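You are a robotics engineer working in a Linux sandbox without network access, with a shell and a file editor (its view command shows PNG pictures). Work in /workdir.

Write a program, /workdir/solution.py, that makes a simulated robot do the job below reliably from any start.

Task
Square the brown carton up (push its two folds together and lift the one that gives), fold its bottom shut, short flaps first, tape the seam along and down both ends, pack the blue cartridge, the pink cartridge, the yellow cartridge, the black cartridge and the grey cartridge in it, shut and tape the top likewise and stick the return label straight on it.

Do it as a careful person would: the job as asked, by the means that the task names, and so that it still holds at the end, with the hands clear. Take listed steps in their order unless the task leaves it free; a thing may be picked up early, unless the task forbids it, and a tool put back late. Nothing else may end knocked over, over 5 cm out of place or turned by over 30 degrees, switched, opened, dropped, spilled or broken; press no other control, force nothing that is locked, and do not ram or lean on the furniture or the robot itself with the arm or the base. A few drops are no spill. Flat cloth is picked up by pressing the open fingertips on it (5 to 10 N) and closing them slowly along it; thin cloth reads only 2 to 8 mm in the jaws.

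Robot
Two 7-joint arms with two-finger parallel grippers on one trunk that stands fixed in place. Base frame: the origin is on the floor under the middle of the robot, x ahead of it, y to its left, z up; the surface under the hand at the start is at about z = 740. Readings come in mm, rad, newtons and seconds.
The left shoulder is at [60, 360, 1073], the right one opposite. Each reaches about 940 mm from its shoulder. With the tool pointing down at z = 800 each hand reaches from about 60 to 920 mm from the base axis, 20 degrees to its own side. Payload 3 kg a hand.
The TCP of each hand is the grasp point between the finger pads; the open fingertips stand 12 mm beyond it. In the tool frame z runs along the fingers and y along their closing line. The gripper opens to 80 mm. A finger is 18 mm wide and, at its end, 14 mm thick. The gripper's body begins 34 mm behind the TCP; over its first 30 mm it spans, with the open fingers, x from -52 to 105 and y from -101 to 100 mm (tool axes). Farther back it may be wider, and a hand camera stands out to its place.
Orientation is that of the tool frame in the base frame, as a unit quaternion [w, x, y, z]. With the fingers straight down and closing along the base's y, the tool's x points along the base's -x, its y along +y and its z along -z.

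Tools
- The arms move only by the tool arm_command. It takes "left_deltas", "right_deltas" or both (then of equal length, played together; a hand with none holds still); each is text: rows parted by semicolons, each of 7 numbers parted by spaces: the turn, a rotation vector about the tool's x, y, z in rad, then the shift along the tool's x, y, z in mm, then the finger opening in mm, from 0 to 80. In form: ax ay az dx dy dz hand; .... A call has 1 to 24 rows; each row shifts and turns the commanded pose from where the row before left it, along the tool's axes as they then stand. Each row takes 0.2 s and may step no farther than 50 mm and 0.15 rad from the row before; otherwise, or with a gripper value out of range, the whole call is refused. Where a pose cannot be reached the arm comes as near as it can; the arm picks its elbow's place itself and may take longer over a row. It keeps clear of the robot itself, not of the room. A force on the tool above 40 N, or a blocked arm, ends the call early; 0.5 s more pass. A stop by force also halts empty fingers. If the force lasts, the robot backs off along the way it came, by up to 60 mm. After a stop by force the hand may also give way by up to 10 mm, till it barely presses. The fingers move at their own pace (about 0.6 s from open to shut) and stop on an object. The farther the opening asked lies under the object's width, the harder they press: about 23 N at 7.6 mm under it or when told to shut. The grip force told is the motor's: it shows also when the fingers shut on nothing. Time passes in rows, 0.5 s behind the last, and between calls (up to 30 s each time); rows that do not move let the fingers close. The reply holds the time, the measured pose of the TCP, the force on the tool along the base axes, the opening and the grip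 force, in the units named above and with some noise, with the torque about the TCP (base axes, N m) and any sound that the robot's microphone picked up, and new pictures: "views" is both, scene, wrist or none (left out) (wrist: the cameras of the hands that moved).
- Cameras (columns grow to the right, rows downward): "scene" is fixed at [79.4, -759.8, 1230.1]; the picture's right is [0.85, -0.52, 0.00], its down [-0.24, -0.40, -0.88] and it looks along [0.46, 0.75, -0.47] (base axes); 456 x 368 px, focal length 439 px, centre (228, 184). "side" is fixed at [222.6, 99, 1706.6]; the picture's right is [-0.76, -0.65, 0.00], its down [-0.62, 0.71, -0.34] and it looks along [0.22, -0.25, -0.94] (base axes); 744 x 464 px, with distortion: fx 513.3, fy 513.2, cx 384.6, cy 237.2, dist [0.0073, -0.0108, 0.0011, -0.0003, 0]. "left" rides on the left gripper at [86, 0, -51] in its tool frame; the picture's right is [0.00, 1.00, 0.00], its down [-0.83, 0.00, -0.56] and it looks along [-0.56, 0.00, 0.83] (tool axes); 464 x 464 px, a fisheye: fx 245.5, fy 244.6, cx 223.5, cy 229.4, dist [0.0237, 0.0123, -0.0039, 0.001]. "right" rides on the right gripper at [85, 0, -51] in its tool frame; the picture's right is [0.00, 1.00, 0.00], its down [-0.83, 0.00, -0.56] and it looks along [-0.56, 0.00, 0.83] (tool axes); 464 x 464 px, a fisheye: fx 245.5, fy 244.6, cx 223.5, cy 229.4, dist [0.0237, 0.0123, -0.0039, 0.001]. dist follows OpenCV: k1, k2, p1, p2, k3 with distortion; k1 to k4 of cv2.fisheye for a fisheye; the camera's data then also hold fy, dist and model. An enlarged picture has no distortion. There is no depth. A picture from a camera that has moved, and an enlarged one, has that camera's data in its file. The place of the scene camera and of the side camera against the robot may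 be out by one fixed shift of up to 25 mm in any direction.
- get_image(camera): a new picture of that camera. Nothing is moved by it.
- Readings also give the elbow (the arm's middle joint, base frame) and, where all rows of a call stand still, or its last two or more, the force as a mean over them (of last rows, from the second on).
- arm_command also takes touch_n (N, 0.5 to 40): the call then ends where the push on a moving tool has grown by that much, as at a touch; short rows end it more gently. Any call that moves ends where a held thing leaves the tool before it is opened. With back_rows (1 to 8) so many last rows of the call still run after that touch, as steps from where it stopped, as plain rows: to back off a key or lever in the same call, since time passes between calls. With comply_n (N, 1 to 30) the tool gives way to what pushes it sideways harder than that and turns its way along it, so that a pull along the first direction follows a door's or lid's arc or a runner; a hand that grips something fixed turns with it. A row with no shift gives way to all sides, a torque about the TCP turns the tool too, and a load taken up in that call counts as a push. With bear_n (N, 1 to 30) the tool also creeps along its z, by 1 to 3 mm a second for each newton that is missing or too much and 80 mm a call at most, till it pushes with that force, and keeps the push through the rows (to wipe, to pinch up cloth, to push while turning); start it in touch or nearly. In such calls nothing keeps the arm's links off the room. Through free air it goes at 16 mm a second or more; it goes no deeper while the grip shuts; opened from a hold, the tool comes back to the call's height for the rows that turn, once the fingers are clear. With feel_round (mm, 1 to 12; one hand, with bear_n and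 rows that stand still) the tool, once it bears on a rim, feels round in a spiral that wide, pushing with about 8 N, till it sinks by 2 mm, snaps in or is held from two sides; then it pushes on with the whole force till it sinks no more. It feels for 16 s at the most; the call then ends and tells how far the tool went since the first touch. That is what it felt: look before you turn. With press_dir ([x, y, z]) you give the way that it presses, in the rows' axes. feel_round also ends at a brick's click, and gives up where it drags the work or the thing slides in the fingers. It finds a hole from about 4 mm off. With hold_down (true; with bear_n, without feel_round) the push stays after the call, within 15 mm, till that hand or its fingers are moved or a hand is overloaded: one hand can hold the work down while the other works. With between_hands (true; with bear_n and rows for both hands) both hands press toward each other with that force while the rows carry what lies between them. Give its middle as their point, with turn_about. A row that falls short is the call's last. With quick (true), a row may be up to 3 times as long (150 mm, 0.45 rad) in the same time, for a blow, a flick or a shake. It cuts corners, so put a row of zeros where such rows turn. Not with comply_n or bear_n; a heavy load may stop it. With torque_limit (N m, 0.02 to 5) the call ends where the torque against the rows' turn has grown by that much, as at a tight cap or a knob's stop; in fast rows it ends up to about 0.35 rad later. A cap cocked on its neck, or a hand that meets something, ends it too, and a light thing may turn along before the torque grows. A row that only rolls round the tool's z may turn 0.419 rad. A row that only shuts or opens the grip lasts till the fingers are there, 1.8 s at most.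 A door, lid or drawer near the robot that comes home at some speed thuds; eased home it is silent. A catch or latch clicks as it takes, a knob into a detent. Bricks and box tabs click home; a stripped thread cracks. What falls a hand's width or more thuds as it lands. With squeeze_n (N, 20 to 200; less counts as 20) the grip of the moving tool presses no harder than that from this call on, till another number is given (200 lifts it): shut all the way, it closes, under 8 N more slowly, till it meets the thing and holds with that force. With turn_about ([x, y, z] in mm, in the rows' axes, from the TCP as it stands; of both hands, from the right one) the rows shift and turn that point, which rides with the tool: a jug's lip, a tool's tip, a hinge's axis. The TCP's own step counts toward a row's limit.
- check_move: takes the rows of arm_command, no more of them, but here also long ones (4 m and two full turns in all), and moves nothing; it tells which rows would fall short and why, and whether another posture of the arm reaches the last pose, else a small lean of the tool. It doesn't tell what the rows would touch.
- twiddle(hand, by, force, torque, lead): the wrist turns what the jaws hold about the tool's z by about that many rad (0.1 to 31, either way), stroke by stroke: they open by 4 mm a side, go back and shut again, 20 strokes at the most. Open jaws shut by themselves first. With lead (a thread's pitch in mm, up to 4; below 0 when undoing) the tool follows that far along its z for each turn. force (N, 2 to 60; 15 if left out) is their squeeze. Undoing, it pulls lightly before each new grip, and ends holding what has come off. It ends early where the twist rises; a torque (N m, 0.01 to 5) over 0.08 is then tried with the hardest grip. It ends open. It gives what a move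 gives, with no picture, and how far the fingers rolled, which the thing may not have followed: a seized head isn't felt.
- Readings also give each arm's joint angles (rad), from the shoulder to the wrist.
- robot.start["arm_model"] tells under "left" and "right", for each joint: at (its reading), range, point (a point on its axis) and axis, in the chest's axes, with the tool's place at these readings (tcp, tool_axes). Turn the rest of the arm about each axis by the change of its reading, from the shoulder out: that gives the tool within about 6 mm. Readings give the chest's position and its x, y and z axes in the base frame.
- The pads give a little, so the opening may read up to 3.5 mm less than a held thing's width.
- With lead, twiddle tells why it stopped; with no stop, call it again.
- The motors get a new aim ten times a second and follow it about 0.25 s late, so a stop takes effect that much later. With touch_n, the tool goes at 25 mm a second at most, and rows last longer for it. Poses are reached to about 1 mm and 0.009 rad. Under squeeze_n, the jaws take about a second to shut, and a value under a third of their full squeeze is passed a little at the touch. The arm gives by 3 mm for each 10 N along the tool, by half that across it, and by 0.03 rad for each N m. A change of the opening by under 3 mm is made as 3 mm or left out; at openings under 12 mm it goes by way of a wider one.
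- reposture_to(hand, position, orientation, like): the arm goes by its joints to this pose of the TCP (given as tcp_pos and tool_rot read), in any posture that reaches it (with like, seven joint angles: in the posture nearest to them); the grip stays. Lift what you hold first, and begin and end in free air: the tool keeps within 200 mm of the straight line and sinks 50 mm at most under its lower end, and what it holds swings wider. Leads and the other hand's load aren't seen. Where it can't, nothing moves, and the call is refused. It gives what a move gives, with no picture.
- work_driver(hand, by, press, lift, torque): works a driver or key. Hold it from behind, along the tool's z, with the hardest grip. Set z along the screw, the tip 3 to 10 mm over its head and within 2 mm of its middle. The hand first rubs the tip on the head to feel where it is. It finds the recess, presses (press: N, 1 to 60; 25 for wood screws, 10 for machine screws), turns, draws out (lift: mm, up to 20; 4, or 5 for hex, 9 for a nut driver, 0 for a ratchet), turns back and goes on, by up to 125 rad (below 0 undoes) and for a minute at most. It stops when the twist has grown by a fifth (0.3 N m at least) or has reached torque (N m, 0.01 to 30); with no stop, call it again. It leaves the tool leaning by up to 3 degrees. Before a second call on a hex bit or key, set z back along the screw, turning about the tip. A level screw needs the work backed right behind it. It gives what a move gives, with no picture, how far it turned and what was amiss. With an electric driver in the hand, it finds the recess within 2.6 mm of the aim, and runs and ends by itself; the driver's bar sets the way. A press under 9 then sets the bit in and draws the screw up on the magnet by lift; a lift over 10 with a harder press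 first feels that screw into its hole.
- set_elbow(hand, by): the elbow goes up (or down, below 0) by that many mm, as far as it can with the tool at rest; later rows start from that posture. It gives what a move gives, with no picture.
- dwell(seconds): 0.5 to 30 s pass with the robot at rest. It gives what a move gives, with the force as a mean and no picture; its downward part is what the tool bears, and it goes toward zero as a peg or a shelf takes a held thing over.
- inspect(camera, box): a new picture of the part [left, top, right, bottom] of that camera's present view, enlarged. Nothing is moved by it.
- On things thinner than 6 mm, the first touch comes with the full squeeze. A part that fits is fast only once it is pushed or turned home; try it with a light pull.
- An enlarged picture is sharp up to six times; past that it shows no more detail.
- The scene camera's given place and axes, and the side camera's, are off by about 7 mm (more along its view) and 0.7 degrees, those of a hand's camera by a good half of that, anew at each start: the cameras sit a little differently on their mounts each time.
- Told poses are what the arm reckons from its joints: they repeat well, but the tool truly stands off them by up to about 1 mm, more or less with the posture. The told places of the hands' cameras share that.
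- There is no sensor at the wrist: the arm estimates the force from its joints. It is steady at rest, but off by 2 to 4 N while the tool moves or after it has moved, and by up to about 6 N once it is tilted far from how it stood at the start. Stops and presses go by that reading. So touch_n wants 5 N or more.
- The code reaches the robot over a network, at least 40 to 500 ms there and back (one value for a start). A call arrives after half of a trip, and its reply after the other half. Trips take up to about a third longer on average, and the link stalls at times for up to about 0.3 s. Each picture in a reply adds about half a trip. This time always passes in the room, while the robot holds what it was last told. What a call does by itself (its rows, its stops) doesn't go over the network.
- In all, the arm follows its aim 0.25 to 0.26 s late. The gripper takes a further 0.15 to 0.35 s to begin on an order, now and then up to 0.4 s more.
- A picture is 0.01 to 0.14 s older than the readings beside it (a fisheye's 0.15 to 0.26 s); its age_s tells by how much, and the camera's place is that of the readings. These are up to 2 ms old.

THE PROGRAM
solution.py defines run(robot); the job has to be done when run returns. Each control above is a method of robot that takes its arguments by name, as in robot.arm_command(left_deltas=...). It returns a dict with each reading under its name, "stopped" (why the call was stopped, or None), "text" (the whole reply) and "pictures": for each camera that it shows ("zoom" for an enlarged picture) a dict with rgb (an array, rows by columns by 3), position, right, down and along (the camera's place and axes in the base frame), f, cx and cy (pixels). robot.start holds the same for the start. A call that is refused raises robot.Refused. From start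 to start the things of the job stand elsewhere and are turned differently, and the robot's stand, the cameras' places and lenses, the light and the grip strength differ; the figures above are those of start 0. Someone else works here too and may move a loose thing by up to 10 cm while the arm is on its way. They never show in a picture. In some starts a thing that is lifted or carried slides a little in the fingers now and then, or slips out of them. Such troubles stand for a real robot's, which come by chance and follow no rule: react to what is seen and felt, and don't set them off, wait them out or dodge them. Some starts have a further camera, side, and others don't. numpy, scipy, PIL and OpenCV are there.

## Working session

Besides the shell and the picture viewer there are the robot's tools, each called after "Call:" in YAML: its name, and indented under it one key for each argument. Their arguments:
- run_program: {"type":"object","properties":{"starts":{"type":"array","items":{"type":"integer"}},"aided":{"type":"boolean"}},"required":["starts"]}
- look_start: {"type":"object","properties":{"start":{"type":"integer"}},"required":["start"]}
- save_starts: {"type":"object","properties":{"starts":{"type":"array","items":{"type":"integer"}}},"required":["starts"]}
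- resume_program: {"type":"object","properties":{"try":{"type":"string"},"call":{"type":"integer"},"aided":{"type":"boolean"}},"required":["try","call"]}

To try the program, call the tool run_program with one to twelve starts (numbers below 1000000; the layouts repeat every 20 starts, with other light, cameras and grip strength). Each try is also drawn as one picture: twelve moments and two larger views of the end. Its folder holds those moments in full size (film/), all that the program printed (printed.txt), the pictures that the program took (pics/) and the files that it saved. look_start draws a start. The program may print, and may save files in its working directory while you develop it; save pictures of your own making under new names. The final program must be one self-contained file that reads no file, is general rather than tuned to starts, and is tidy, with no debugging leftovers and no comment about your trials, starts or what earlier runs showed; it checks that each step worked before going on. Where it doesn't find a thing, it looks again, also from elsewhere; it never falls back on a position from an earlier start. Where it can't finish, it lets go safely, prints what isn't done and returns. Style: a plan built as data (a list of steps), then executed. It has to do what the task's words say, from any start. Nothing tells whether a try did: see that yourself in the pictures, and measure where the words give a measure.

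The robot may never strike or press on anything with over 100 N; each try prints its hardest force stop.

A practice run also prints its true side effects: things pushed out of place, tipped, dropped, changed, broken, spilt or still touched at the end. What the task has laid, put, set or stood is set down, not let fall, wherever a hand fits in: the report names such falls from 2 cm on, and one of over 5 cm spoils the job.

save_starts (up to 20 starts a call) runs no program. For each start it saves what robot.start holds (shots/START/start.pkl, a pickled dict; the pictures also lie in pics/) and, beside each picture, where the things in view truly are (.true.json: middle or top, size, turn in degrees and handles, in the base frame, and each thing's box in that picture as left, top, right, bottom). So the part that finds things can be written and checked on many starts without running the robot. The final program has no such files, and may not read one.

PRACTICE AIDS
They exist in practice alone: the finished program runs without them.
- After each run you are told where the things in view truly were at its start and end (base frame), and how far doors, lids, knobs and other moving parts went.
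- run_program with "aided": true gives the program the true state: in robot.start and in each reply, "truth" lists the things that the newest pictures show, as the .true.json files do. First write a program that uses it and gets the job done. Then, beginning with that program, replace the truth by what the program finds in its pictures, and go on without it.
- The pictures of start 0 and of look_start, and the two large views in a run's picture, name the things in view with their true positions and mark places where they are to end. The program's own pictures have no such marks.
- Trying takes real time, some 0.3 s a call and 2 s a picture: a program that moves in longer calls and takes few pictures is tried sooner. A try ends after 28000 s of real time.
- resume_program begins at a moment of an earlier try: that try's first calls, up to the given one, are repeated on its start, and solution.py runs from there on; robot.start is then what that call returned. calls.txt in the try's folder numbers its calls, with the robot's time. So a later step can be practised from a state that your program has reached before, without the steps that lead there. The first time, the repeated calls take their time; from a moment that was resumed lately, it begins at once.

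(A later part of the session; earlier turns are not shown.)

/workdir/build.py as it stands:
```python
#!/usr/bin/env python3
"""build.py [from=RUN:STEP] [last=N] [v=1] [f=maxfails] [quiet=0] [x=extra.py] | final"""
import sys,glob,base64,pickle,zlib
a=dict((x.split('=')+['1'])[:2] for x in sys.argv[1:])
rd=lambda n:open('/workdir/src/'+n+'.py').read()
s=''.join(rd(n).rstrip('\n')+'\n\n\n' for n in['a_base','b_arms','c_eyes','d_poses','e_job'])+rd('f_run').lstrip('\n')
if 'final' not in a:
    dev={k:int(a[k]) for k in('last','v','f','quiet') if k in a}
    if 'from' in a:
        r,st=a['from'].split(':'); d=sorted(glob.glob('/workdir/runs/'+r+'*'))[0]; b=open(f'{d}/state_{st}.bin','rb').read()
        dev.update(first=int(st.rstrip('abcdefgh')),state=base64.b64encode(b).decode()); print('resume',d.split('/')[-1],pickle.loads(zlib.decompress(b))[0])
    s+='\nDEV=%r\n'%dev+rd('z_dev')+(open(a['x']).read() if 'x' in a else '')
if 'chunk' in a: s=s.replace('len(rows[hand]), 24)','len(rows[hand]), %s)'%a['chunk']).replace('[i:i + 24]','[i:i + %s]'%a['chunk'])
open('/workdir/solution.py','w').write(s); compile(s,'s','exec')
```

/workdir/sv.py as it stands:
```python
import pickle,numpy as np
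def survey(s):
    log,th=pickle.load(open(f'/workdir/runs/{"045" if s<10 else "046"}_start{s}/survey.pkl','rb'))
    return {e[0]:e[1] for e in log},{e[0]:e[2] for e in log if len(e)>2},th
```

```bash
cd /workdir; ./build.py final; python3 tidy.py; cat > fin.py <<'E'
import sys,glob
from PIL import Image, ImageDraw
ds=sorted(glob.glob('runs/%s_*'%sys.argv[1])); ims=[]
for d in ds:
    im=Image.open(sorted(glob.glob(d+'/film/*.png'))[-1]).convert('RGB'); im.thumbnail((400,400)); ImageDraw.Draw(im).text((4,4),d[5:],fill=(255,0,0)); ims.append(im)
w,h=max(i.width for i in ims),max(i.height for i in ims); c=Image.new('RGB',(4*w,-(-len(ims)//4)*h))
for k,i in enumerate(ims): c.paste(i,(k%4*w,k//4*h))
c.save('v/m.png')
E
python3 fin.py 117; python3 mock.py 2 18 2>&1 | tail -5
```

```text
lines 2065 long [] trail [] triple blank 0
store-only attrs []
[]
    return self._map_async(func, iterable, starmapstar, chunksize).get()
           ~~~~~~~~~~~~~~~~~~~~~~~~~~~~~~~~~~~~~~~~~~~~~~~~~~~~~~~~~~~^^
    raise self._value
AttributeError: 'NoneType' object has no attribute 'sample'
```

View /workdir/v/m.png

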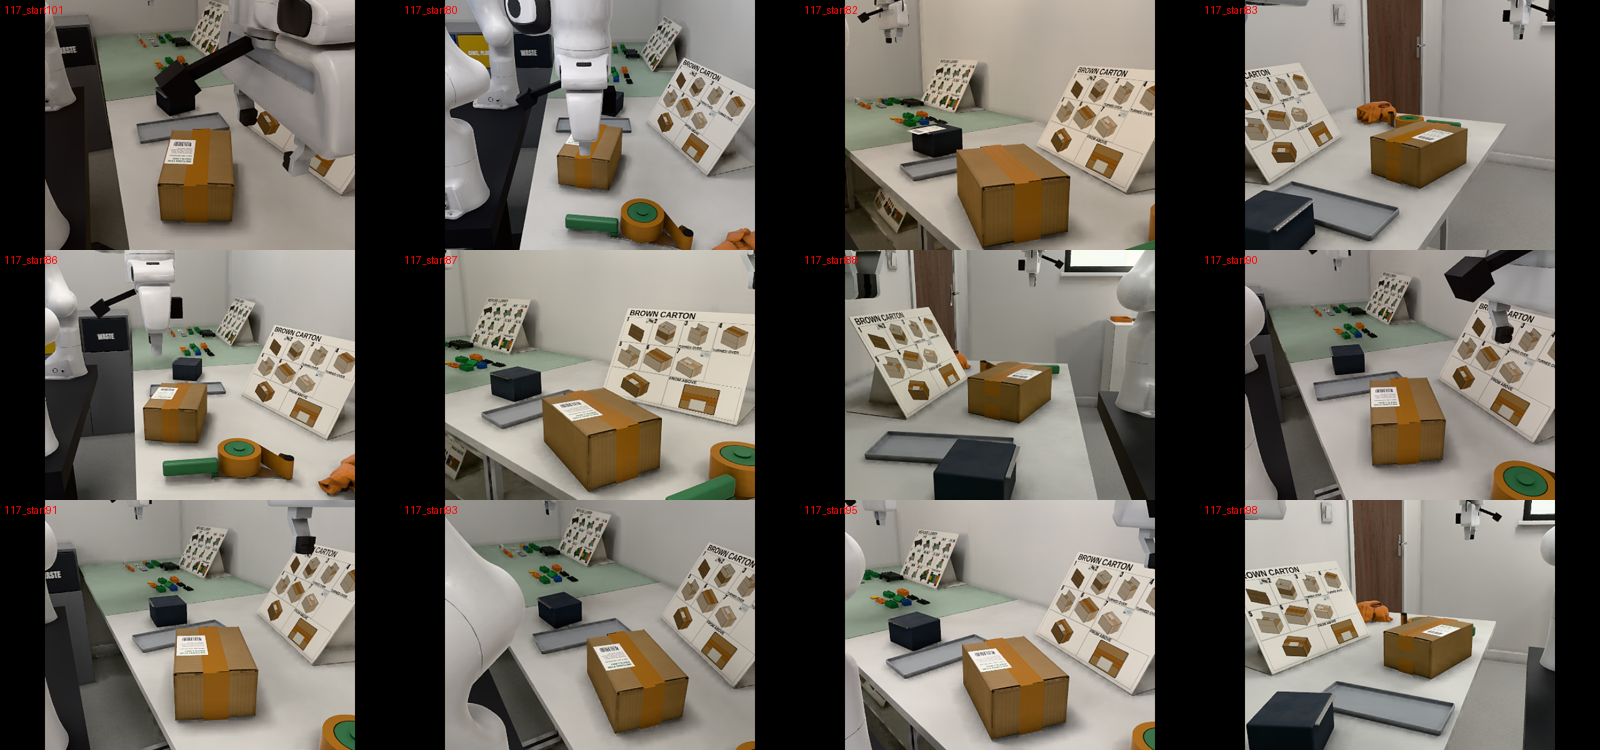

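```bash
cd /workdir && ls && wc -l solution.py && python3 tidy.py && python3 -c "import solution; print('ok')"
```

```text
ag1.py
ag2.py
bev.py
bik.py
build.py
bx.sh
cart_cases.pkl
cd1.py
cd2.py
cd3.py
dr.sh
dr1.py
dr2.py
e1.py
e18a.py
e2.py
e3.py
e4.py
e5.py
e6.py
ed.py
fd1.py
fd2.py
fin.py
fl1.py
g1.py
g2.py
g3.py
g3_base.pkl
g3_chip.pkl
g3_chip2.pkl
g3_norm.pkl
g3_norm.txt
g4.py
g5.py
gv.py
kin.py
last.sh
lb1.py
lb2.py
lb3.py
lb4.py
lb5.py
lb6.py
leaflets.pkl
lg.sh
lib0.py
lr1.py
lr2.py
lr3.py
lr4.py
lz.sh
m.png
mock.py
mock18.txt
mont.py
mounts.pkl
mounts2.pkl
o1.py
o10.py
o11.py
o2.py
o3.py
o4.py
o5.py
o6.py
o7.py
o8.py
o9.py
off.py
old
p1.py
p2.py
p3.py
p4.py
pics
pk1.py
pk2.py
pk3.py
pk4.py
pl.sh
rl.py
runs
scan1.py
scan2.py
shots
sl1.py
slips.py
solution.py
src
start0
sv.py
t1.py
t10.py
t11.py
t12.py
t13.py
t2.py
t3.py
t4.py
t5.py
t6.py
t7.py
t8.py
t9.py
tf.sh
tidy.py
tri.py
v
ve.py
w1.py
w1.sh
x1.py
x17a.py
x17b.py
x17c.py
xdrop.py
xdrop2.py
xl1.py
xl2.py
xr1.py
2065 solution.py
lines 2065 long [] trail [] triple blank 0
store-only attrs []
[]
ok
```

Call:
run_program:
  starts: [102,84,89,92,94,96,97,99,100,105,113,118]

```text
start 102: the program ran to its end; ended at 1370 s after 596 calls; force stops 0; side effects: yellow cartridge was let fall 2 cm into its place; picture: runs/118_start102/film.png
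truly, at the start (base frame, mm): brown carton middle [537.0, -194.0, 742.0], turned -105.0 degrees; blue cartridge middle [393.0, 29.0, 764.0], turned -92.0 degrees; brown carton inside top [494.0, -182.0, 818.0], turned -105.0 degrees; pink cartridge middle [449.0, 26.0, 764.0], turned -97.0 degrees; yellow cartridge middle [505.0, 22.0, 764.0], turned -93.0 degrees; black cartridge middle [561.0, 18.0, 764.0], turned -91.0 degrees; grey cartridge middle [616.0, 14.0, 764.0], turned -96.0 degrees; return label middle [484.0, 176.0, 815.0], turned -82.0 degrees; brown carton front bottom flap middle [451.0, -170.0, 742.0], turned to 0.0 degrees (shut 90.0, open 0.0); brown carton left bottom flap middle [464.0, -137.0, 748.0], turned to 0.0 degrees (shut 90.0, open 0.0); brown carton left wall middle [546.0, -160.0, 748.0], turned to 2.0 degrees (shut 90.0, open 0.0); brown carton back bottom flap middle [412.0, -315.0, 751.0], turned to 0.0 degrees (shut 90.0, open 0.0); brown carton back wall middle [498.0, -338.0, 751.0], turned to 178.0 degrees (shut 90.0, open 0.0); label feeder middle [517.0, 181.0, 777.0], turned -82.0 degrees; brown carton right bottom flap middle [406.0, -350.0, 744.0], turned to -0.0 degrees (shut 90.0, open 0.0); brown carton left top flap middle [628.0, -182.0, 748.0], turned to 0.0 degrees (shut 90.0, open 0.0)
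truly, at the end (base frame, mm): brown carton middle [509.0, -307.0, 792.0], turned -110.0 degrees; blue cartridge middle [383.0, -261.0, 765.0], turned -110.0 degrees; brown carton inside top [437.0, -280.0, 748.0], turned -110.0 degrees; pink cartridge middle [492.0, -309.0, 766.0], turned -110.0 degrees; yellow cartridge middle [473.0, -292.0, 767.0], turned -110.0 degrees; black cartridge middle [449.0, -286.0, 767.0], turned -110.0 degrees; grey cartridge middle [426.0, -276.0, 767.0], turned -109.0 degrees; return label middle [397.0, -260.0, 845.0], turned 160.0 degrees; green tape gun middle [551.0, -554.0, 769.0], turned -11.0 degrees; label feeder middle [517.0, 181.0, 777.0], turned -82.0 degrees; brown carton right top flap middle [410.0, -351.0, 839.0], turned to 90.0 degrees (shut 90.0, open 0.0); brown carton right wall middle [398.0, -387.0, 792.0], turned to 88.2 degrees (shut 90.0, open 0.0); green two-by-four brick middle [601.0, 600.0, 752.0], turned 91.0 degrees; blue two-by-two brick middle [661.0, 583.0, 752.0], turned -92.0 degrees; brown carton front top flap middle [473.0, -293.0, 843.0], turned to 90.1 degrees (shut 90.0, open 0.0)
truly, parts that move: brown carton front bottom flap turns from 90 (shut) to 0 (open) degrees: 0 at the start, 0 to 90.3 on the way, 90 at the end; brown carton left bottom flap turns from 90 (shut) to 0 (open) degrees: 0 at the start, 0 to 146.2 on the way, 89.7 at the end; brown carton left wall turns from 90 (shut) to 0 (open) degrees: 2 at the start, 2 to 135 on the way, 88.2 at the end; brown carton back bottom flap turns from 90 (shut) to 0 (open) degrees: 0 at the start, -2 to 90.3 on the way, 90 at the end; brown carton back wall turns from 90 (shut) to 0 (open) degrees: 178 at the start, 45 to 178 on the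 way, 91.8 at the end; brown carton right bottom flap turns from 90 (shut) to 0 (open) degrees: -0 at the start, -0 to 153 on the way, 89.7 at the end; brown carton left top flap turns from 90 (shut) to 0 (open) degrees: 0 at the start, 0 to 146.7 on the way, 90 at the end; brown carton front top flap turns from 90 (shut) to 0 (open) degrees: 0 at the start, -152.9 to 90.3 on the way, 90.1 at the end
The carton is packed, taped and labelled.

start 84: the program ran to its end; ended at 1266 s after 588 calls; force stops 0; side effects: none; picture: runs/118_start84/film.png
truly, at the start (base frame, mm): brown carton middle [569.0, -168.0, 742.0], turned -92.0 degrees; blue cartridge middle [461.0, 77.0, 764.0], turned -91.0 degrees; brown carton inside top [524.0, -167.0, 818.0], turned -92.0 degrees; pink cartridge middle [516.0, 75.0, 764.0], turned -96.0 degrees; yellow cartridge middle [572.0, 72.0, 764.0], turned -92.0 degrees; black cartridge middle [628.0, 70.0, 764.0], turned -90.0 degrees; grey cartridge middle [684.0, 67.0, 764.0], turned -95.0 degrees; return label middle [536.0, 235.0, 815.0], turned -96.0 degrees; label feeder middle [569.0, 231.0, 777.0], turned -96.0 degrees; brown carton back wall middle [563.0, -318.0, 751.0], turned to 178.0 degrees (shut 90.0, open 0.0); brown carton left wall middle [570.0, -133.0, 748.0], turned to 2.0 degrees (shut 90.0, open 0.0); brown carton back top flap middle [652.0, -322.0, 751.0], turned to 0.0 degrees (shut 90.0, open 0.0); brown carton front top flap middle [658.0, -172.0, 742.0], turned to 0.0 degrees (shut 90.0, open 0.0); brown carton left top flap middle [655.0, -137.0, 748.0], turned to 0.0 degrees (shut 90.0, open 0.0); brown carton back bottom flap middle [474.0, -315.0, 751.0], turned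 to 0.0 degrees (shut 90.0, open 0.0); brown carton right wall middle [562.0, -353.0, 744.0], turned to 2.0 degrees (shut 90.0, open 0.0)
truly, at the end (base frame, mm): brown carton middle [556.0, -244.0, 792.0], turned -105.0 degrees; blue cartridge middle [424.0, -210.0, 765.0], turned -106.0 degrees; brown carton inside top [482.0, -224.0, 748.0], turned -105.0 degrees; pink cartridge middle [538.0, -248.0, 766.0], turned -105.0 degrees; yellow cartridge middle [514.0, -243.0, 766.0], turned -106.0 degrees; black cartridge middle [490.0, -237.0, 766.0], turned -106.0 degrees; grey cartridge middle [469.0, -221.0, 767.0], turned -107.0 degrees; return label middle [439.0, -209.0, 845.0], turned 165.0 degrees; label feeder middle [569.0, 231.0, 777.0], turned -96.0 degrees; green tape gun middle [573.0, -566.0, 769.0], turned -26.0 degrees; brown carton right wall middle [451.0, -335.0, 792.0], turned to 87.4 degrees (shut 90.0, open 0.0); brown carton right top flap middle [460.0, -298.0, 839.0], turned to 90.4 degrees (shut 90.0, open 0.0)
truly, parts that move: brown carton back wall turns from 90 (shut) to 0 (open) degrees: 178 at the start, 45 to 178 on the way, 92.6 at the end; brown carton left wall turns from 90 (shut) to 0 (open) degrees: 2 at the start, 2 to 135 on the way, 87.4 at the end; brown carton back top flap turns from 90 (shut) to 0 (open) degrees: 0 at the start, -133.9 to 90.3 on the way, 90.2 at the end; brown carton front top flap turns from 90 (shut) to 0 (open) degrees: 0 at the start, -146.9 to 90.3 on the way, 90 at the end; brown carton left top flap turns from 90 (shut) to 0 (open) degrees: 0 at the start, 0 to 148.3 on the way, 89.9 at the end; brown carton back bottom flap turns from 90 (shut) to 0 (open) degrees: 0 at the start, -2.1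 to 90.3 on the way, 90 at the end; brown carton right wall turns from 90 (shut) to 0 (open) degrees: 2 at the start, 2 to 135 on the way, 87.4 at the end; brown carton front bottom flap turns from 90 (shut) to 0 (open) degrees: 0 at the start, 0 to 90.3 on the way, 90 at the end
The carton is packed, taped and labelled.

start 89: the program ran to its end; ended at 1498 s after 603 calls; force stops 1, the hardest at 40 N; side effects: none; picture: runs/118_start89/film.png
truly, at the start (base frame, mm): brown carton middle [512.0, -173.0, 742.0], turned -76.0 degrees; blue cartridge middle [439.0, 30.0, 764.0], turned -87.0 degrees; brown carton inside top [468.0, -183.0, 818.0], turned -76.0 degrees; pink cartridge middle [495.0, 31.0, 764.0], turned -92.0 degrees; yellow cartridge middle [551.0, 33.0, 764.0], turned -88.0 degrees; black cartridge middle [607.0, 34.0, 764.0], turned -86.0 degrees; grey cartridge middle [663.0, 35.0, 764.0], turned -91.0 degrees; return label middle [482.0, 180.0, 815.0], turned -81.0 degrees; label feeder middle [514.0, 186.0, 777.0], turned -81.0 degrees; brown carton back bottom flap middle [461.0, -339.0, 751.0], turned to 0.0 degrees (shut 90.0, open 0.0); brown carton back wall middle [547.0, -318.0, 751.0], turned to 178.0 degrees (shut 90.0, open 0.0); brown carton front bottom flap middle [425.0, -194.0, 742.0], turned to 0.0 degrees (shut 90.0, open 0.0); brown carton left bottom flap middle [421.0, -159.0, 748.0], turned to 0.0 degrees (shut 90.0, open 0.0); brown carton left wall middle [503.0, -138.0, 748.0], turned to 2.0 degrees (shut 90.0, open 0.0); brown carton right bottom flap middle [473.0, -373.0, 744.0], turned to -0.0 degrees (shut 90.0, open 0.0); brown carton right wall middle [556.0, -353.0, 744.0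], turned to 2.0 degrees (shut 90.0, open 0.0)
truly, at the end (base frame, mm): brown carton middle [510.0, -288.0, 792.0], turned -109.0 degrees; blue cartridge middle [382.0, -244.0, 765.0], turned -109.0 degrees; brown carton inside top [437.0, -263.0, 748.0], turned -109.0 degrees; pink cartridge middle [492.0, -290.0, 766.0], turned -110.0 degrees; yellow cartridge middle [469.0, -283.0, 766.0], turned -110.0 degrees; black cartridge middle [448.0, -268.0, 767.0], turned -110.0 degrees; grey cartridge middle [426.0, -258.0, 767.0], turned -110.0 degrees; return label middle [397.0, -244.0, 845.0], turned 161.0 degrees; label feeder middle [515.0, 186.0, 777.0], turned -81.0 degrees; green tape gun middle [569.0, -565.0, 769.0], turned 6.0 degrees; brown carton right top flap middle [411.0, -334.0, 839.0], turned to 89.9 degrees (shut 90.0, open 0.0); brown carton right wall middle [400.0, -370.0, 792.0], turned to 88.4 degrees (shut 90.0, open 0.0); green two-by-four brick middle [601.0, 600.0, 752.0], turned 91.0 degrees; blue two-by-two brick middle [661.0, 583.0, 752.0], turned -92.0 degrees
truly, parts that move: brown carton back bottom flap turns from 90 (shut) to 0 (open) degrees: 0 at the start, -2.1 to 90.3 on the way, 90 at the end; brown carton back wall turns from 90 (shut) to 0 (open) degrees: 178 at the start, 45.1 to 178 on the way, 91.6 at the end; brown carton front bottom flap turns from 90 (shut) to 0 (open) degrees: 0 at the start, 0 to 90.4 on the way, 90 at the end; brown carton left bottom flap turns from 90 (shut) to 0 (open) degrees: 0 at the start, 0 to 151.9 on the way, 89.7 at the end; brown carton left wall turns from 90 (shut) to 0 (open) degrees: 2 at the start, 2 to 97.3 on the way, 88.4 at the end; brown carton right bottom flap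 turns from 90 (shut) to 0 (open) degrees: -0 at the start, -0 to 147.5 on the way, 89.7 at the end; brown carton right wall turns from 90 (shut) to 0 (open) degrees: 2 at the start, 2 to 134.9 on the way, 88.4 at the end; brown carton back top flap turns from 90 (shut) to 0 (open) degrees: 0 at the start, -141.5 to 90.3 on the way, 90.2 at the end
Could not lay the label on the carton: stopped in row 4 (left hand): the force on the tool passed its limit at 40 N (the readings are from after the stop); the commanded pose is now the measured one
The carton is packed, taped and labelled.

start 92: the program ran to its end; ended at 1418 s after 608 calls; force stops 0; side effects: none; picture: runs/118_start92/film.png
truly, at the start (base frame, mm): brown carton middle [436.0, -182.0, 742.0], turned -87.0 degrees; blue cartridge middle [389.0, 5.0, 764.0], turned -86.0 degrees; brown carton inside top [392.0, -184.0, 818.0], turned -87.0 degrees; pink cartridge middle [445.0, 8.0, 764.0], turned -91.0 degrees; yellow cartridge middle [501.0, 10.0, 764.0], turned -87.0 degrees; black cartridge middle [557.0, 12.0, 764.0], turned -85.0 degrees; grey cartridge middle [613.0, 14.0, 764.0], turned -90.0 degrees; return label middle [471.0, 183.0, 815.0], turned -79.0 degrees; brown carton back top flap middle [532.0, -327.0, 751.0], turned to 0.0 degrees (shut 90.0, open 0.0); brown carton right top flap middle [530.0, -363.0, 744.0], turned to -0.0 degrees (shut 90.0, open 0.0); label feeder middle [503.0, 189.0, 777.0], turned -79.0 degrees; brown carton back wall middle [444.0, -332.0, 751.0], turned to 178.0 degrees (shut 90.0, open 0.0); brown carton right wall middle [445.0, -367.0, 744.0], turned to 2.0 degrees (shut 90.0, open 0.0); carton leaflet middle [783.0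, -205.0, 873.0], turned -91.0 degrees; brown carton front top flap middle [525.0, -178.0, 742.0], turned to 0.0 degrees (shut 90.0, open 0.0); brown carton left top flap middle [519.0, -143.0, 748.0], turned to 0.0 degrees (shut 90.0, open 0.0)
truly, at the end (base frame, mm): brown carton middle [508.0, -318.0, 792.0], turned -111.0 degrees; blue cartridge middle [380.0, -274.0, 767.0], turned 70.0 degrees; brown carton inside top [436.0, -291.0, 748.0], turned -111.0 degrees; pink cartridge middle [491.0, -317.0, 767.0], turned 70.0 degrees; yellow cartridge middle [469.0, -307.0, 767.0], turned 70.0 degrees; black cartridge middle [446.0, -299.0, 767.0], turned 70.0 degrees; grey cartridge middle [424.0, -291.0, 767.0], turned 70.0 degrees; return label middle [398.0, -272.0, 845.0], turned 160.0 degrees; green tape gun middle [457.0, -620.0, 769.0], turned 12.0 degrees; label feeder middle [503.0, 189.0, 777.0], turned -80.0 degrees; brown carton right top flap middle [409.0, -361.0, 838.0], turned to 91.9 degrees (shut 90.0, open 0.0); brown carton right wall middle [396.0, -397.0, 792.0], turned to 89.2 degrees (shut 90.0, open 0.0); green two-by-four brick middle [551.0, 600.0, 752.0], turned 91.0 degrees; blue two-by-two brick middle [611.0, 583.0, 752.0], turned -92.0 degrees; brown carton front top flap middle [472.0, -305.0, 843.0], turned to 90.2 degrees (shut 90.0, open 0.0); black two-by-four building plate middle [683.0, 569.0, 745.0], turned -89.0 degrees
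truly, parts that move: brown carton back top flap turns from 90 (shut) to 0 (open) degrees: 0 at the start, -133.6 to 90.4 on the way, 90.3 at the end; brown carton right top flap turns from 90 (shut) to 0 (open) degrees: -0 at the start, -0 to 153.8 on the way, 91.9 at the end; brown carton back wall turns from 90 (shut) to 0 (open) degrees: 178 at the start, 45 to 178 on the way, 90.8 at the end; brown carton right wall turns from 90 (shut) to 0 (open) degrees: 2 at the start, 2 to 135 on the way, 89.2 at the end; brown carton front top flap turns from 90 (shut) to 0 (open) degrees: 0 at the start, -145.3 to 90.4 on the way, 90.2 at the end; brown carton left top flap turns from 90 (shut) to 0 (open) degrees: 0 at the start, 0 to 141.8 on the way, 90 at the end; brown carton back bottom flap turns from 90 (shut) to 0 (open) degrees: 0 at the start, -2.1 to 90.4 on the way, 90 at the end; brown carton left wall turns from 90 (shut) to 0 (open) degrees: 2 at the start, 2 to 135 on the way, 89.2 at the end
The carton is packed, taped and labelled.

start 94: the program ran to its end; ended at 1428 s after 602 calls; force stops 0; side effects: yellow cartridge was let fall 2 cm into its place; picture: runs/118_start94/film.png
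truly, at the start (base frame, mm): brown carton middle [538.0, -163.0, 742.0], turned -88.0 degrees; blue cartridge middle [462.0, 34.0, 764.0], turned -87.0 degrees; brown carton inside top [493.0, -164.0, 818.0], turned -88.0 degrees; pink cartridge middle [518.0, 35.0, 764.0], turned -92.0 degrees; yellow cartridge middle [574.0, 36.0, 764.0], turned -88.0 degrees; black cartridge middle [630.0, 36.0, 764.0], turned -86.0 degrees; grey cartridge middle [686.0, 37.0, 764.0], turned -91.0 degrees; return label middle [570.0, 178.0, 815.0], turned -71.0 degrees; label feeder middle [601.0, 189.0, 777.0], turned -71.0 degrees; cartridge tray middle [574.0, 36.0, 747.0], turned -89.0 degrees; brown carton back wall middle [544.0, -312.0, 751.0], turned to 178.0 degrees (shut 90.0, open 0.0); brown carton back bottom flap middle [455.0, -316.0, 751.0], turned to 0.0 degrees (shut 90.0, open 0.0); brown carton front bottom flap middle [449.0, -166.0, 742.0], turned to 0.0 degrees (shut 90.0, open 0.0); brown carton left wall middle [536.0, -127.0, 748.0], turned to 2.0 degrees (shut 90.0, open 0.0); brown carton left bottom flap middle [451.0, -131.0, 748.0], turned to 0.0 degrees (shut 90.0, open 0.0); brown carton right wall middle [545.0, -348.0, 744.0], turned to 2.0 degrees (shut 90.0, open 0.0)
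truly, at the end (base frame, mm): brown carton middle [557.0, -283.0, 792.0], turned -107.0 degrees; blue cartridge middle [428.0, -247.0, 767.0], turned 72.0 degrees; brown carton inside top [484.0, -260.0, 748.0], turned -107.0 degrees; pink cartridge middle [542.0, -280.0, 767.0], turned 72.0 degrees; yellow cartridge middle [518.0, -275.0, 765.0], turned 72.0 degrees; black cartridge middle [495.0, -268.0, 765.0], turned 73.0 degrees; grey cartridge middle [472.0, -258.0, 767.0], turned 72.0 degrees; return label middle [443.0, -240.0, 845.0], turned 163.0 degrees; green tape gun middle [541.0, -570.0, 769.0], turned 23.0 degrees; label feeder middle [601.0, 189.0, 777.0], turned -71.0 degrees; brown carton right top flap middle [461.0, -331.0, 839.0], turned to 89.9 degrees (shut 90.0, open 0.0); brown carton right wall middle [450.0, -368.0, 792.0], turned to 88.8 degrees (shut 90.0, open 0.0); green two-by-four brick middle [651.0, 600.0, 752.0], turned 91.0 degrees; blue two-by-two brick middle [711.0, 583.0, 752.0], turned -92.0 degrees
truly, parts that move: brown carton back wall turns from 90 (shut) to 0 (open) degrees: 178 at the start, 45.2 to 178 on the way, 91.2 at the end; brown carton back bottom flap turns from 90 (shut) to 0 (open) degrees: 0 at the start, -2 to 90.4 on the way, 90 at the end; brown carton front bottom flap turns from 90 (shut) to 0 (open) degrees: 0 at the start, 0 to 90.4 on the way, 90 at the end; brown carton left wall turns from 90 (shut) to 0 (open) degrees: 2 at the start, 2 to 134.8 on the way, 88.8 at the end; brown carton left bottom flap turns from 90 (shut) to 0 (open) degrees: 0 at the start, 0 to 146.6 on the way, 89.7 at the end; brown carton right wall turns from 90 (shut) to 0 (open) degrees: 2 at the start, 2 to 134.8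 on the way, 88.8 at the end; brown carton right bottom flap turns from 90 (shut) to 0 (open) degrees: -0 at the start, -0 to 152.3 on the way, 89.7 at the end; brown carton back top flap turns from 90 (shut) to 0 (open) degrees: 0 at the start, -143.3 to 90.3 on the way, 90.2 at the end
The carton is packed, taped and labelled.

start 96: the program ran to its end; ended at 1499 s after 600 calls; force stops 0; side effects: none; picture: runs/118_start96/film.png
truly, at the start (base frame, mm): brown carton middle [679.0, -208.0, 742.0], turned -97.0 degrees; blue cartridge middle [549.0, 44.0, 764.0], turned -94.0 degrees; brown carton inside top [635.0, -203.0, 818.0], turned -97.0 degrees; pink cartridge middle [605.0, 38.0, 764.0], turned -99.0 degrees; yellow cartridge middle [660.0, 33.0, 764.0], turned -95.0 degrees; black cartridge middle [716.0, 27.0, 764.0], turned -93.0 degrees; grey cartridge middle [772.0, 22.0, 764.0], turned -98.0 degrees; return label middle [620.0, 195.0, 815.0], turned -99.0 degrees; label feeder middle [653.0, 190.0, 777.0], turned -99.0 degrees; brown carton front bottom flap middle [591.0, -197.0, 742.0], turned to 0.0 degrees (shut 90.0, open 0.0); brown carton left bottom flap middle [599.0, -163.0, 748.0], turned to 0.0 degrees (shut 90.0, open 0.0); brown carton back bottom flap middle [573.0, -346.0, 751.0], turned to 0.0 degrees (shut 90.0, open 0.0); brown carton right bottom flap middle [572.0, -381.0, 744.0], turned to -0.0 degrees (shut 90.0, open 0.0); brown carton left wall middle [684.0, -173.0, 748.0], turned to 2.0 degrees (shut 90.0, open 0.0); cartridge tray middle [660.0, 33.0, 747.0], turned -96.0 degrees; brown carton back wall middle [661.0, -357.0, 751.0], turned to 178.0 degrees (shut 90.0, open 0.0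)
truly, at the end (base frame, mm): brown carton middle [656.0, -292.0, 792.0], turned -105.0 degrees; blue cartridge middle [528.0, -254.0, 766.0], turned 74.0 degrees; brown carton inside top [582.0, -272.0, 748.0], turned -105.0 degrees; pink cartridge middle [642.0, -292.0, 767.0], turned 75.0 degrees; yellow cartridge middle [619.0, -285.0, 767.0], turned 75.0 degrees; black cartridge middle [596.0, -279.0, 767.0], turned 75.0 degrees; grey cartridge middle [572.0, -265.0, 766.0], turned 78.0 degrees; return label middle [542.0, -256.0, 845.0], turned 165.0 degrees; label feeder middle [653.0, 190.0, 777.0], turned -99.0 degrees; brown carton right top flap middle [561.0, -346.0, 839.0], turned to 89.9 degrees (shut 90.0, open 0.0); brown carton right wall middle [552.0, -383.0, 792.0], turned to 87.5 degrees (shut 90.0, open 0.0); green tape gun middle [678.0, -586.0, 769.0], turned 11.0 degrees
truly, parts that move: brown carton front bottom flap turns from 90 (shut) to 0 (open) degrees: 0 at the start, 0 to 90.3 on the way, 90 at the end; brown carton left bottom flap turns from 90 (shut) to 0 (open) degrees: 0 at the start, 0 to 148.4 on the way, 89.7 at the end; brown carton back bottom flap turns from 90 (shut) to 0 (open) degrees: 0 at the start, -2 to 90.3 on the way, 90 at the end; brown carton right bottom flap turns from 90 (shut) to 0 (open) degrees: -0 at the start, -0 to 149.8 on the way, 89.7 at the end; brown carton left wall turns from 90 (shut) to 0 (open) degrees: 2 at the start, 2 to 135 on the way, 87.5 at the end; brown carton back wall turns from 90 (shut) to 0 (open) degrees: 178 at the start, 45 to 178 on the way, 92.5 at the end; brown carton right wall turns from 90 (shut) to 0 (open) degrees: 2 at the start, 2 to 135 on the way, 87.5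 at the end; brown carton left top flap turns from 90 (shut) to 0 (open) degrees: 0 at the start, 0 to 146.3 on the way, 89.9 at the end
The carton is packed, taped and labelled.

start 97: the program ran to its end; ended at 1391 s after 610 calls; force stops 0; side effects: none; picture: runs/118_start97/film.png
truly, at the start (base frame, mm): brown carton middle [551.0, -167.0, 742.0], turned -103.0 degrees; blue cartridge middle [482.0, 30.0, 764.0], turned -83.0 degrees; brown carton inside top [508.0, -157.0, 818.0], turned -103.0 degrees; pink cartridge middle [537.0, 35.0, 764.0], turned -88.0 degrees; yellow cartridge middle [593.0, 40.0, 764.0], turned -84.0 degrees; black cartridge middle [649.0, 45.0, 764.0], turned -82.0 degrees; grey cartridge middle [705.0, 50.0, 764.0], turned -87.0 degrees; return label middle [532.0, 188.0, 815.0], turned -90.0 degrees; label feeder middle [565.0, 188.0, 777.0], turned -90.0 degrees; brown carton front bottom flap middle [465.0, -147.0, 742.0], turned to 0.0 degrees (shut 90.0, open 0.0); brown carton left bottom flap middle [477.0, -113.0, 748.0], turned to 0.0 degrees (shut 90.0, open 0.0); brown carton back bottom flap middle [430.0, -292.0, 751.0], turned to 0.0 degrees (shut 90.0, open 0.0); brown carton left wall middle [559.0, -133.0, 748.0], turned to 2.0 degrees (shut 90.0, open 0.0); brown carton back wall middle [516.0, -313.0, 751.0], turned to 178.0 degrees (shut 90.0, open 0.0); brown carton right bottom flap middle [426.0, -327.0, 744.0], turned to -0.0 degrees (shut 90.0, open 0.0); brown carton front top flap middle [638.0, -188.0, 742.0], turned to 0.0 degrees (shut 90.0, open 0.0)
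truly, at the end (base frame, mm): brown carton middle [556.0, -287.0, 792.0], turned -108.0 degrees; blue cartridge middle [425.0, -253.0, 767.0], turned 71.0 degrees; pink cartridge middle [540.0, -286.0, 765.0], turned 73.0 degrees; yellow cartridge middle [517.0, -280.0, 765.0], turned 72.0 degrees; black cartridge middle [493.0, -273.0, 765.0], turned 73.0 degrees; grey cartridge middle [470.0, -263.0, 767.0], turned 73.0 degrees; return label middle [442.0, -245.0, 845.0], turned 162.0 degrees; green tape gun middle [530.0, -560.0, 769.0], turned -3.0 degrees; label feeder middle [565.0, 188.0, 777.0], turned -90.0 degrees; brown carton right top flap middle [458.0, -336.0, 839.0], turned to 90.0 degrees (shut 90.0, open 0.0); brown carton right wall middle [448.0, -373.0, 792.0], turned to 87.8 degrees (shut 90.0, open 0.0); green two-by-four brick middle [651.0, 600.0, 752.0], turned 91.0 degrees; blue two-by-two brick middle [711.0, 583.0, 752.0], turned -92.0 degrees
truly, parts that move: brown carton front bottom flap turns from 90 (shut) to 0 (open) degrees: 0 at the start, 0 to 90.3 on the way, 90 at the end; brown carton left bottom flap turns from 90 (shut) to 0 (open) degrees: 0 at the start, 0 to 147.5 on the way, 89.7 at the end; brown carton back bottom flap turns from 90 (shut) to 0 (open) degrees: 0 at the start, -2 to 90.3 on the way, 90 at the end; brown carton left wall turns from 90 (shut) to 0 (open) degrees: 2 at the start, 2 to 97 on the way, 87.8 at the end; brown carton back wall turns from 90 (shut) to 0 (open) degrees: 178 at the start, 45 to 178 on the way, 92.2 at the end; brown carton right bottom flap turns from 90 (shut) to 0 (open) degrees: -0 at the start, -0 to 149.9 on the way, 89.7 at the end; brown carton front top flap turns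 from 90 (shut) to 0 (open) degrees: 0 at the start, -140 to 90.3 on the way, 90.1 at the end; brown carton left top flap turns from 90 (shut) to 0 (open) degrees: 0 at the start, 0 to 147.9 on the way, 90 at the end
The carton is packed, taped and labelled.

start 99: the program ran to its end; ended at 1312 s after 612 calls; force stops 0; side effects: yellow cartridge was let fall 2 cm into its place; picture: runs/118_start99/film.png
truly, at the start (base frame, mm): brown carton middle [475.0, -150.0, 742.0], turned -109.0 degrees; blue cartridge middle [345.0, 84.0, 764.0], turned -92.0 degrees; brown carton inside top [432.0, -135.0, 818.0], turned -109.0 degrees; pink cartridge middle [401.0, 80.0, 764.0], turned -97.0 degrees; yellow cartridge middle [457.0, 76.0, 764.0], turned -93.0 degrees; black cartridge middle [512.0, 72.0, 764.0], turned -91.0 degrees; grey cartridge middle [568.0, 68.0, 764.0], turned -96.0 degrees; return label middle [422.0, 231.0, 815.0], turned -95.0 degrees; label feeder middle [455.0, 228.0, 777.0], turned -95.0 degrees; carton leaflet middle [801.0, -193.0, 873.0], turned -95.0 degrees; brown carton left top flap middle [566.0, -143.0, 748.0], turned to 0.0 degrees (shut 90.0, open 0.0); brown carton front top flap middle [559.0, -178.0, 742.0], turned to 0.0 degrees (shut 90.0, open 0.0); cartridge tray middle [456.0, 76.0, 747.0], turned -94.0 degrees; brown carton left wall middle [486.0, -116.0, 748.0], turned to 2.0 degrees (shut 90.0, open 0.0); brown carton back top flap middle [511.0, -320.0, 751.0], turned to 0.0 degrees (shut 90.0, open 0.0); brown carton back wall middle [427.0, -292.0, 751.0], turned to 178.0 degrees (shut 90.0, open 0.0)
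truly, at the end (base frame, mm): brown carton middle [510.0, -246.0, 792.0], turned -107.0 degrees; blue cartridge middle [380.0, -209.0, 765.0], turned -106.0 degrees; brown carton inside top [437.0, -224.0, 748.0], turned -107.0 degrees; pink cartridge middle [494.0, -250.0, 766.0], turned -106.0 degrees; yellow cartridge middle [470.0, -244.0, 766.0], turned -107.0 degrees; black cartridge middle [449.0, -229.0, 767.0], turned -107.0 degrees; grey cartridge middle [425.0, -223.0, 767.0], turned -106.0 degrees; return label middle [397.0, -208.0, 845.0], turned 164.0 degrees; label feeder middle [455.0, 228.0, 777.0], turned -95.0 degrees; green tape gun middle [502.0, -525.0, 769.0], turned -6.0 degrees; brown carton right top flap middle [413.0, -297.0, 839.0], turned to 90.5 degrees (shut 90.0, open 0.0); brown carton right wall middle [404.0, -334.0, 792.0], turned to 87.7 degrees (shut 90.0, open 0.0)
truly, parts that move: brown carton left top flap turns from 90 (shut) to 0 (open) degrees: 0 at the start, 0 to 145.3 on the way, 89.9 at the end; brown carton front top flap turns from 90 (shut) to 0 (open) degrees: 0 at the start, -138.8 to 90.3 on the way, 89.9 at the end; brown carton left wall turns from 90 (shut) to 0 (open) degrees: 2 at the start, 2 to 96.5 on the way, 87.7 at the end; brown carton back top flap turns from 90 (shut) to 0 (open) degrees: 0 at the start, -141.7 to 90.4 on the way, 90.2 at the end; brown carton back wall turns from 90 (shut) to 0 (open) degrees: 178 at the start, 45.5 to 178 on the way, 92.3 at the end; brown carton back bottom flap turns from 90 (shut) to 0 (open) degrees: 0 at the start, -2.1 to 90.1 on the way, 90 at the end; brown carton left bottom flap turns from 90 (shut) to 0 (open) degrees: 0 at the start, 0 to 146.8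 on the way, 89.7 at the end; brown carton front bottom flap turns from 90 (shut) to 0 (open) degrees: 0 at the start, 0 to 90.3 on the way, 90 at the end
Could not lay the label on the carton: the left hand fell short of its pose
The carton is packed, taped and labelled.

start 100: the program ran to its end; ended at 1543 s after 715 calls; force stops 0; side effects: none; picture: runs/118_start100/film.png
truly, at the start (base frame, mm): brown carton middle [444.0, -182.0, 742.0], turned -102.0 degrees; blue cartridge middle [345.0, 84.0, 764.0], turned -92.0 degrees; brown carton inside top [401.0, -173.0, 818.0], turned -102.0 degrees; pink cartridge middle [400.0, 80.0, 764.0], turned -97.0 degrees; yellow cartridge middle [456.0, 77.0, 764.0], turned -93.0 degrees; black cartridge middle [512.0, 73.0, 764.0], turned -91.0 degrees; grey cartridge middle [568.0, 70.0, 764.0], turned -96.0 degrees; return label middle [496.0, 255.0, 815.0], turned -115.0 degrees; label feeder middle [526.0, 241.0, 777.0], turned -115.0 degrees; brown carton back top flap middle [501.0, -347.0, 751.0], turned to 0.0 degrees (shut 90.0, open 0.0); brown carton front top flap middle [531.0, -200.0, 742.0], turned to 0.0 degrees (shut 90.0, open 0.0); brown carton left top flap middle [534.0, -165.0, 748.0], turned to 0.0 degrees (shut 90.0, open 0.0); brown carton right top flap middle [490.0, -380.0, 744.0], turned to -0.0 degrees (shut 90.0, open 0.0); brown carton back wall middle [414.0, -329.0, 751.0], turned to 178.0 degrees (shut 90.0, open 0.0); cartridge tray middle [456.0, 77.0, 747.0], turned -94.0 degrees; green tape gun middle [508.0, -518.0, 769.0], turned -10.0 degrees
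truly, at the end (base frame, mm): brown carton middle [510.0, -245.0, 792.0], turned -107.0 degrees; blue cartridge middle [381.0, -209.0, 765.0], turned -106.0 degrees; brown carton inside top [436.0, -223.0, 748.0], turned -107.0 degrees; pink cartridge middle [496.0, -240.0, 767.0], turned -107.0 degrees; yellow cartridge middle [472.0, -236.0, 767.0], turned -107.0 degrees; black cartridge middle [450.0, -227.0, 767.0], turned -107.0 degrees; grey cartridge middle [425.0, -223.0, 767.0], turned -108.0 degrees; return label middle [396.0, -205.0, 845.0], turned 163.0 degrees; label feeder middle [526.0, 241.0, 777.0], turned -115.0 degrees; green tape gun middle [510.0, -517.0, 769.0], turned -10.0 degrees; green two-by-four brick middle [551.0, 650.0, 752.0], turned 91.0 degrees; blue two-by-two brick middle [611.0, 633.0, 752.0], turned -92.0 degrees; brown carton right top flap middle [412.0, -296.0, 839.0], turned to 89.9 degrees (shut 90.0, open 0.0); brown carton right wall middle [403.0, -333.0, 792.0], turned to 87.5 degrees (shut 90.0, open 0.0)
truly, parts that move: brown carton back top flap turns from 90 (shut) to 0 (open) degrees: 0 at the start, -149.2 to 90.3 on the way, 90.2 at the end; brown carton front top flap turns from 90 (shut) to 0 (open) degrees: 0 at the start, -132.8 to 90.3 on the way, 90.1 at the end; brown carton left top flap turns from 90 (shut) to 0 (open) degrees: 0 at the start, 0 to 150.7 on the way, 89.9 at the end; brown carton right top flap turns from 90 (shut) to 0 (open) degrees: -0 at the start, -0 to 147.9 on the way, 89.9 at the end; brown carton back wall turns from 90 (shut) to 0 (open) degrees: 178 at the start, 45.1 to 178 on the way, 92.5 at the end; brown carton left wall turns from 90 (shut) to 0 (open) degrees: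 2 at the start, 2 to 134.9 on the way, 87.5 at the end; brown carton right wall turns from 90 (shut) to 0 (open) degrees: 2 at the start, 2 to 134.9 on the way, 87.5 at the end; brown carton left bottom flap turns from 90 (shut) to 0 (open) degrees: 0 at the start, 0 to 147.9 on the way, 89.7 at the end
Could not take the tape gun for the bottom: stopped in row 16 (right hand): the held thing left the tool; the commanded pose is now the measured one
Could not pack the black cartridge: the cartridge is not between the fingers
The carton is packed, taped and labelled.

start 105: the program ran to its end; ended at 1424 s after 669 calls; force stops 0; side effects: none; picture: runs/118_start105/film.png
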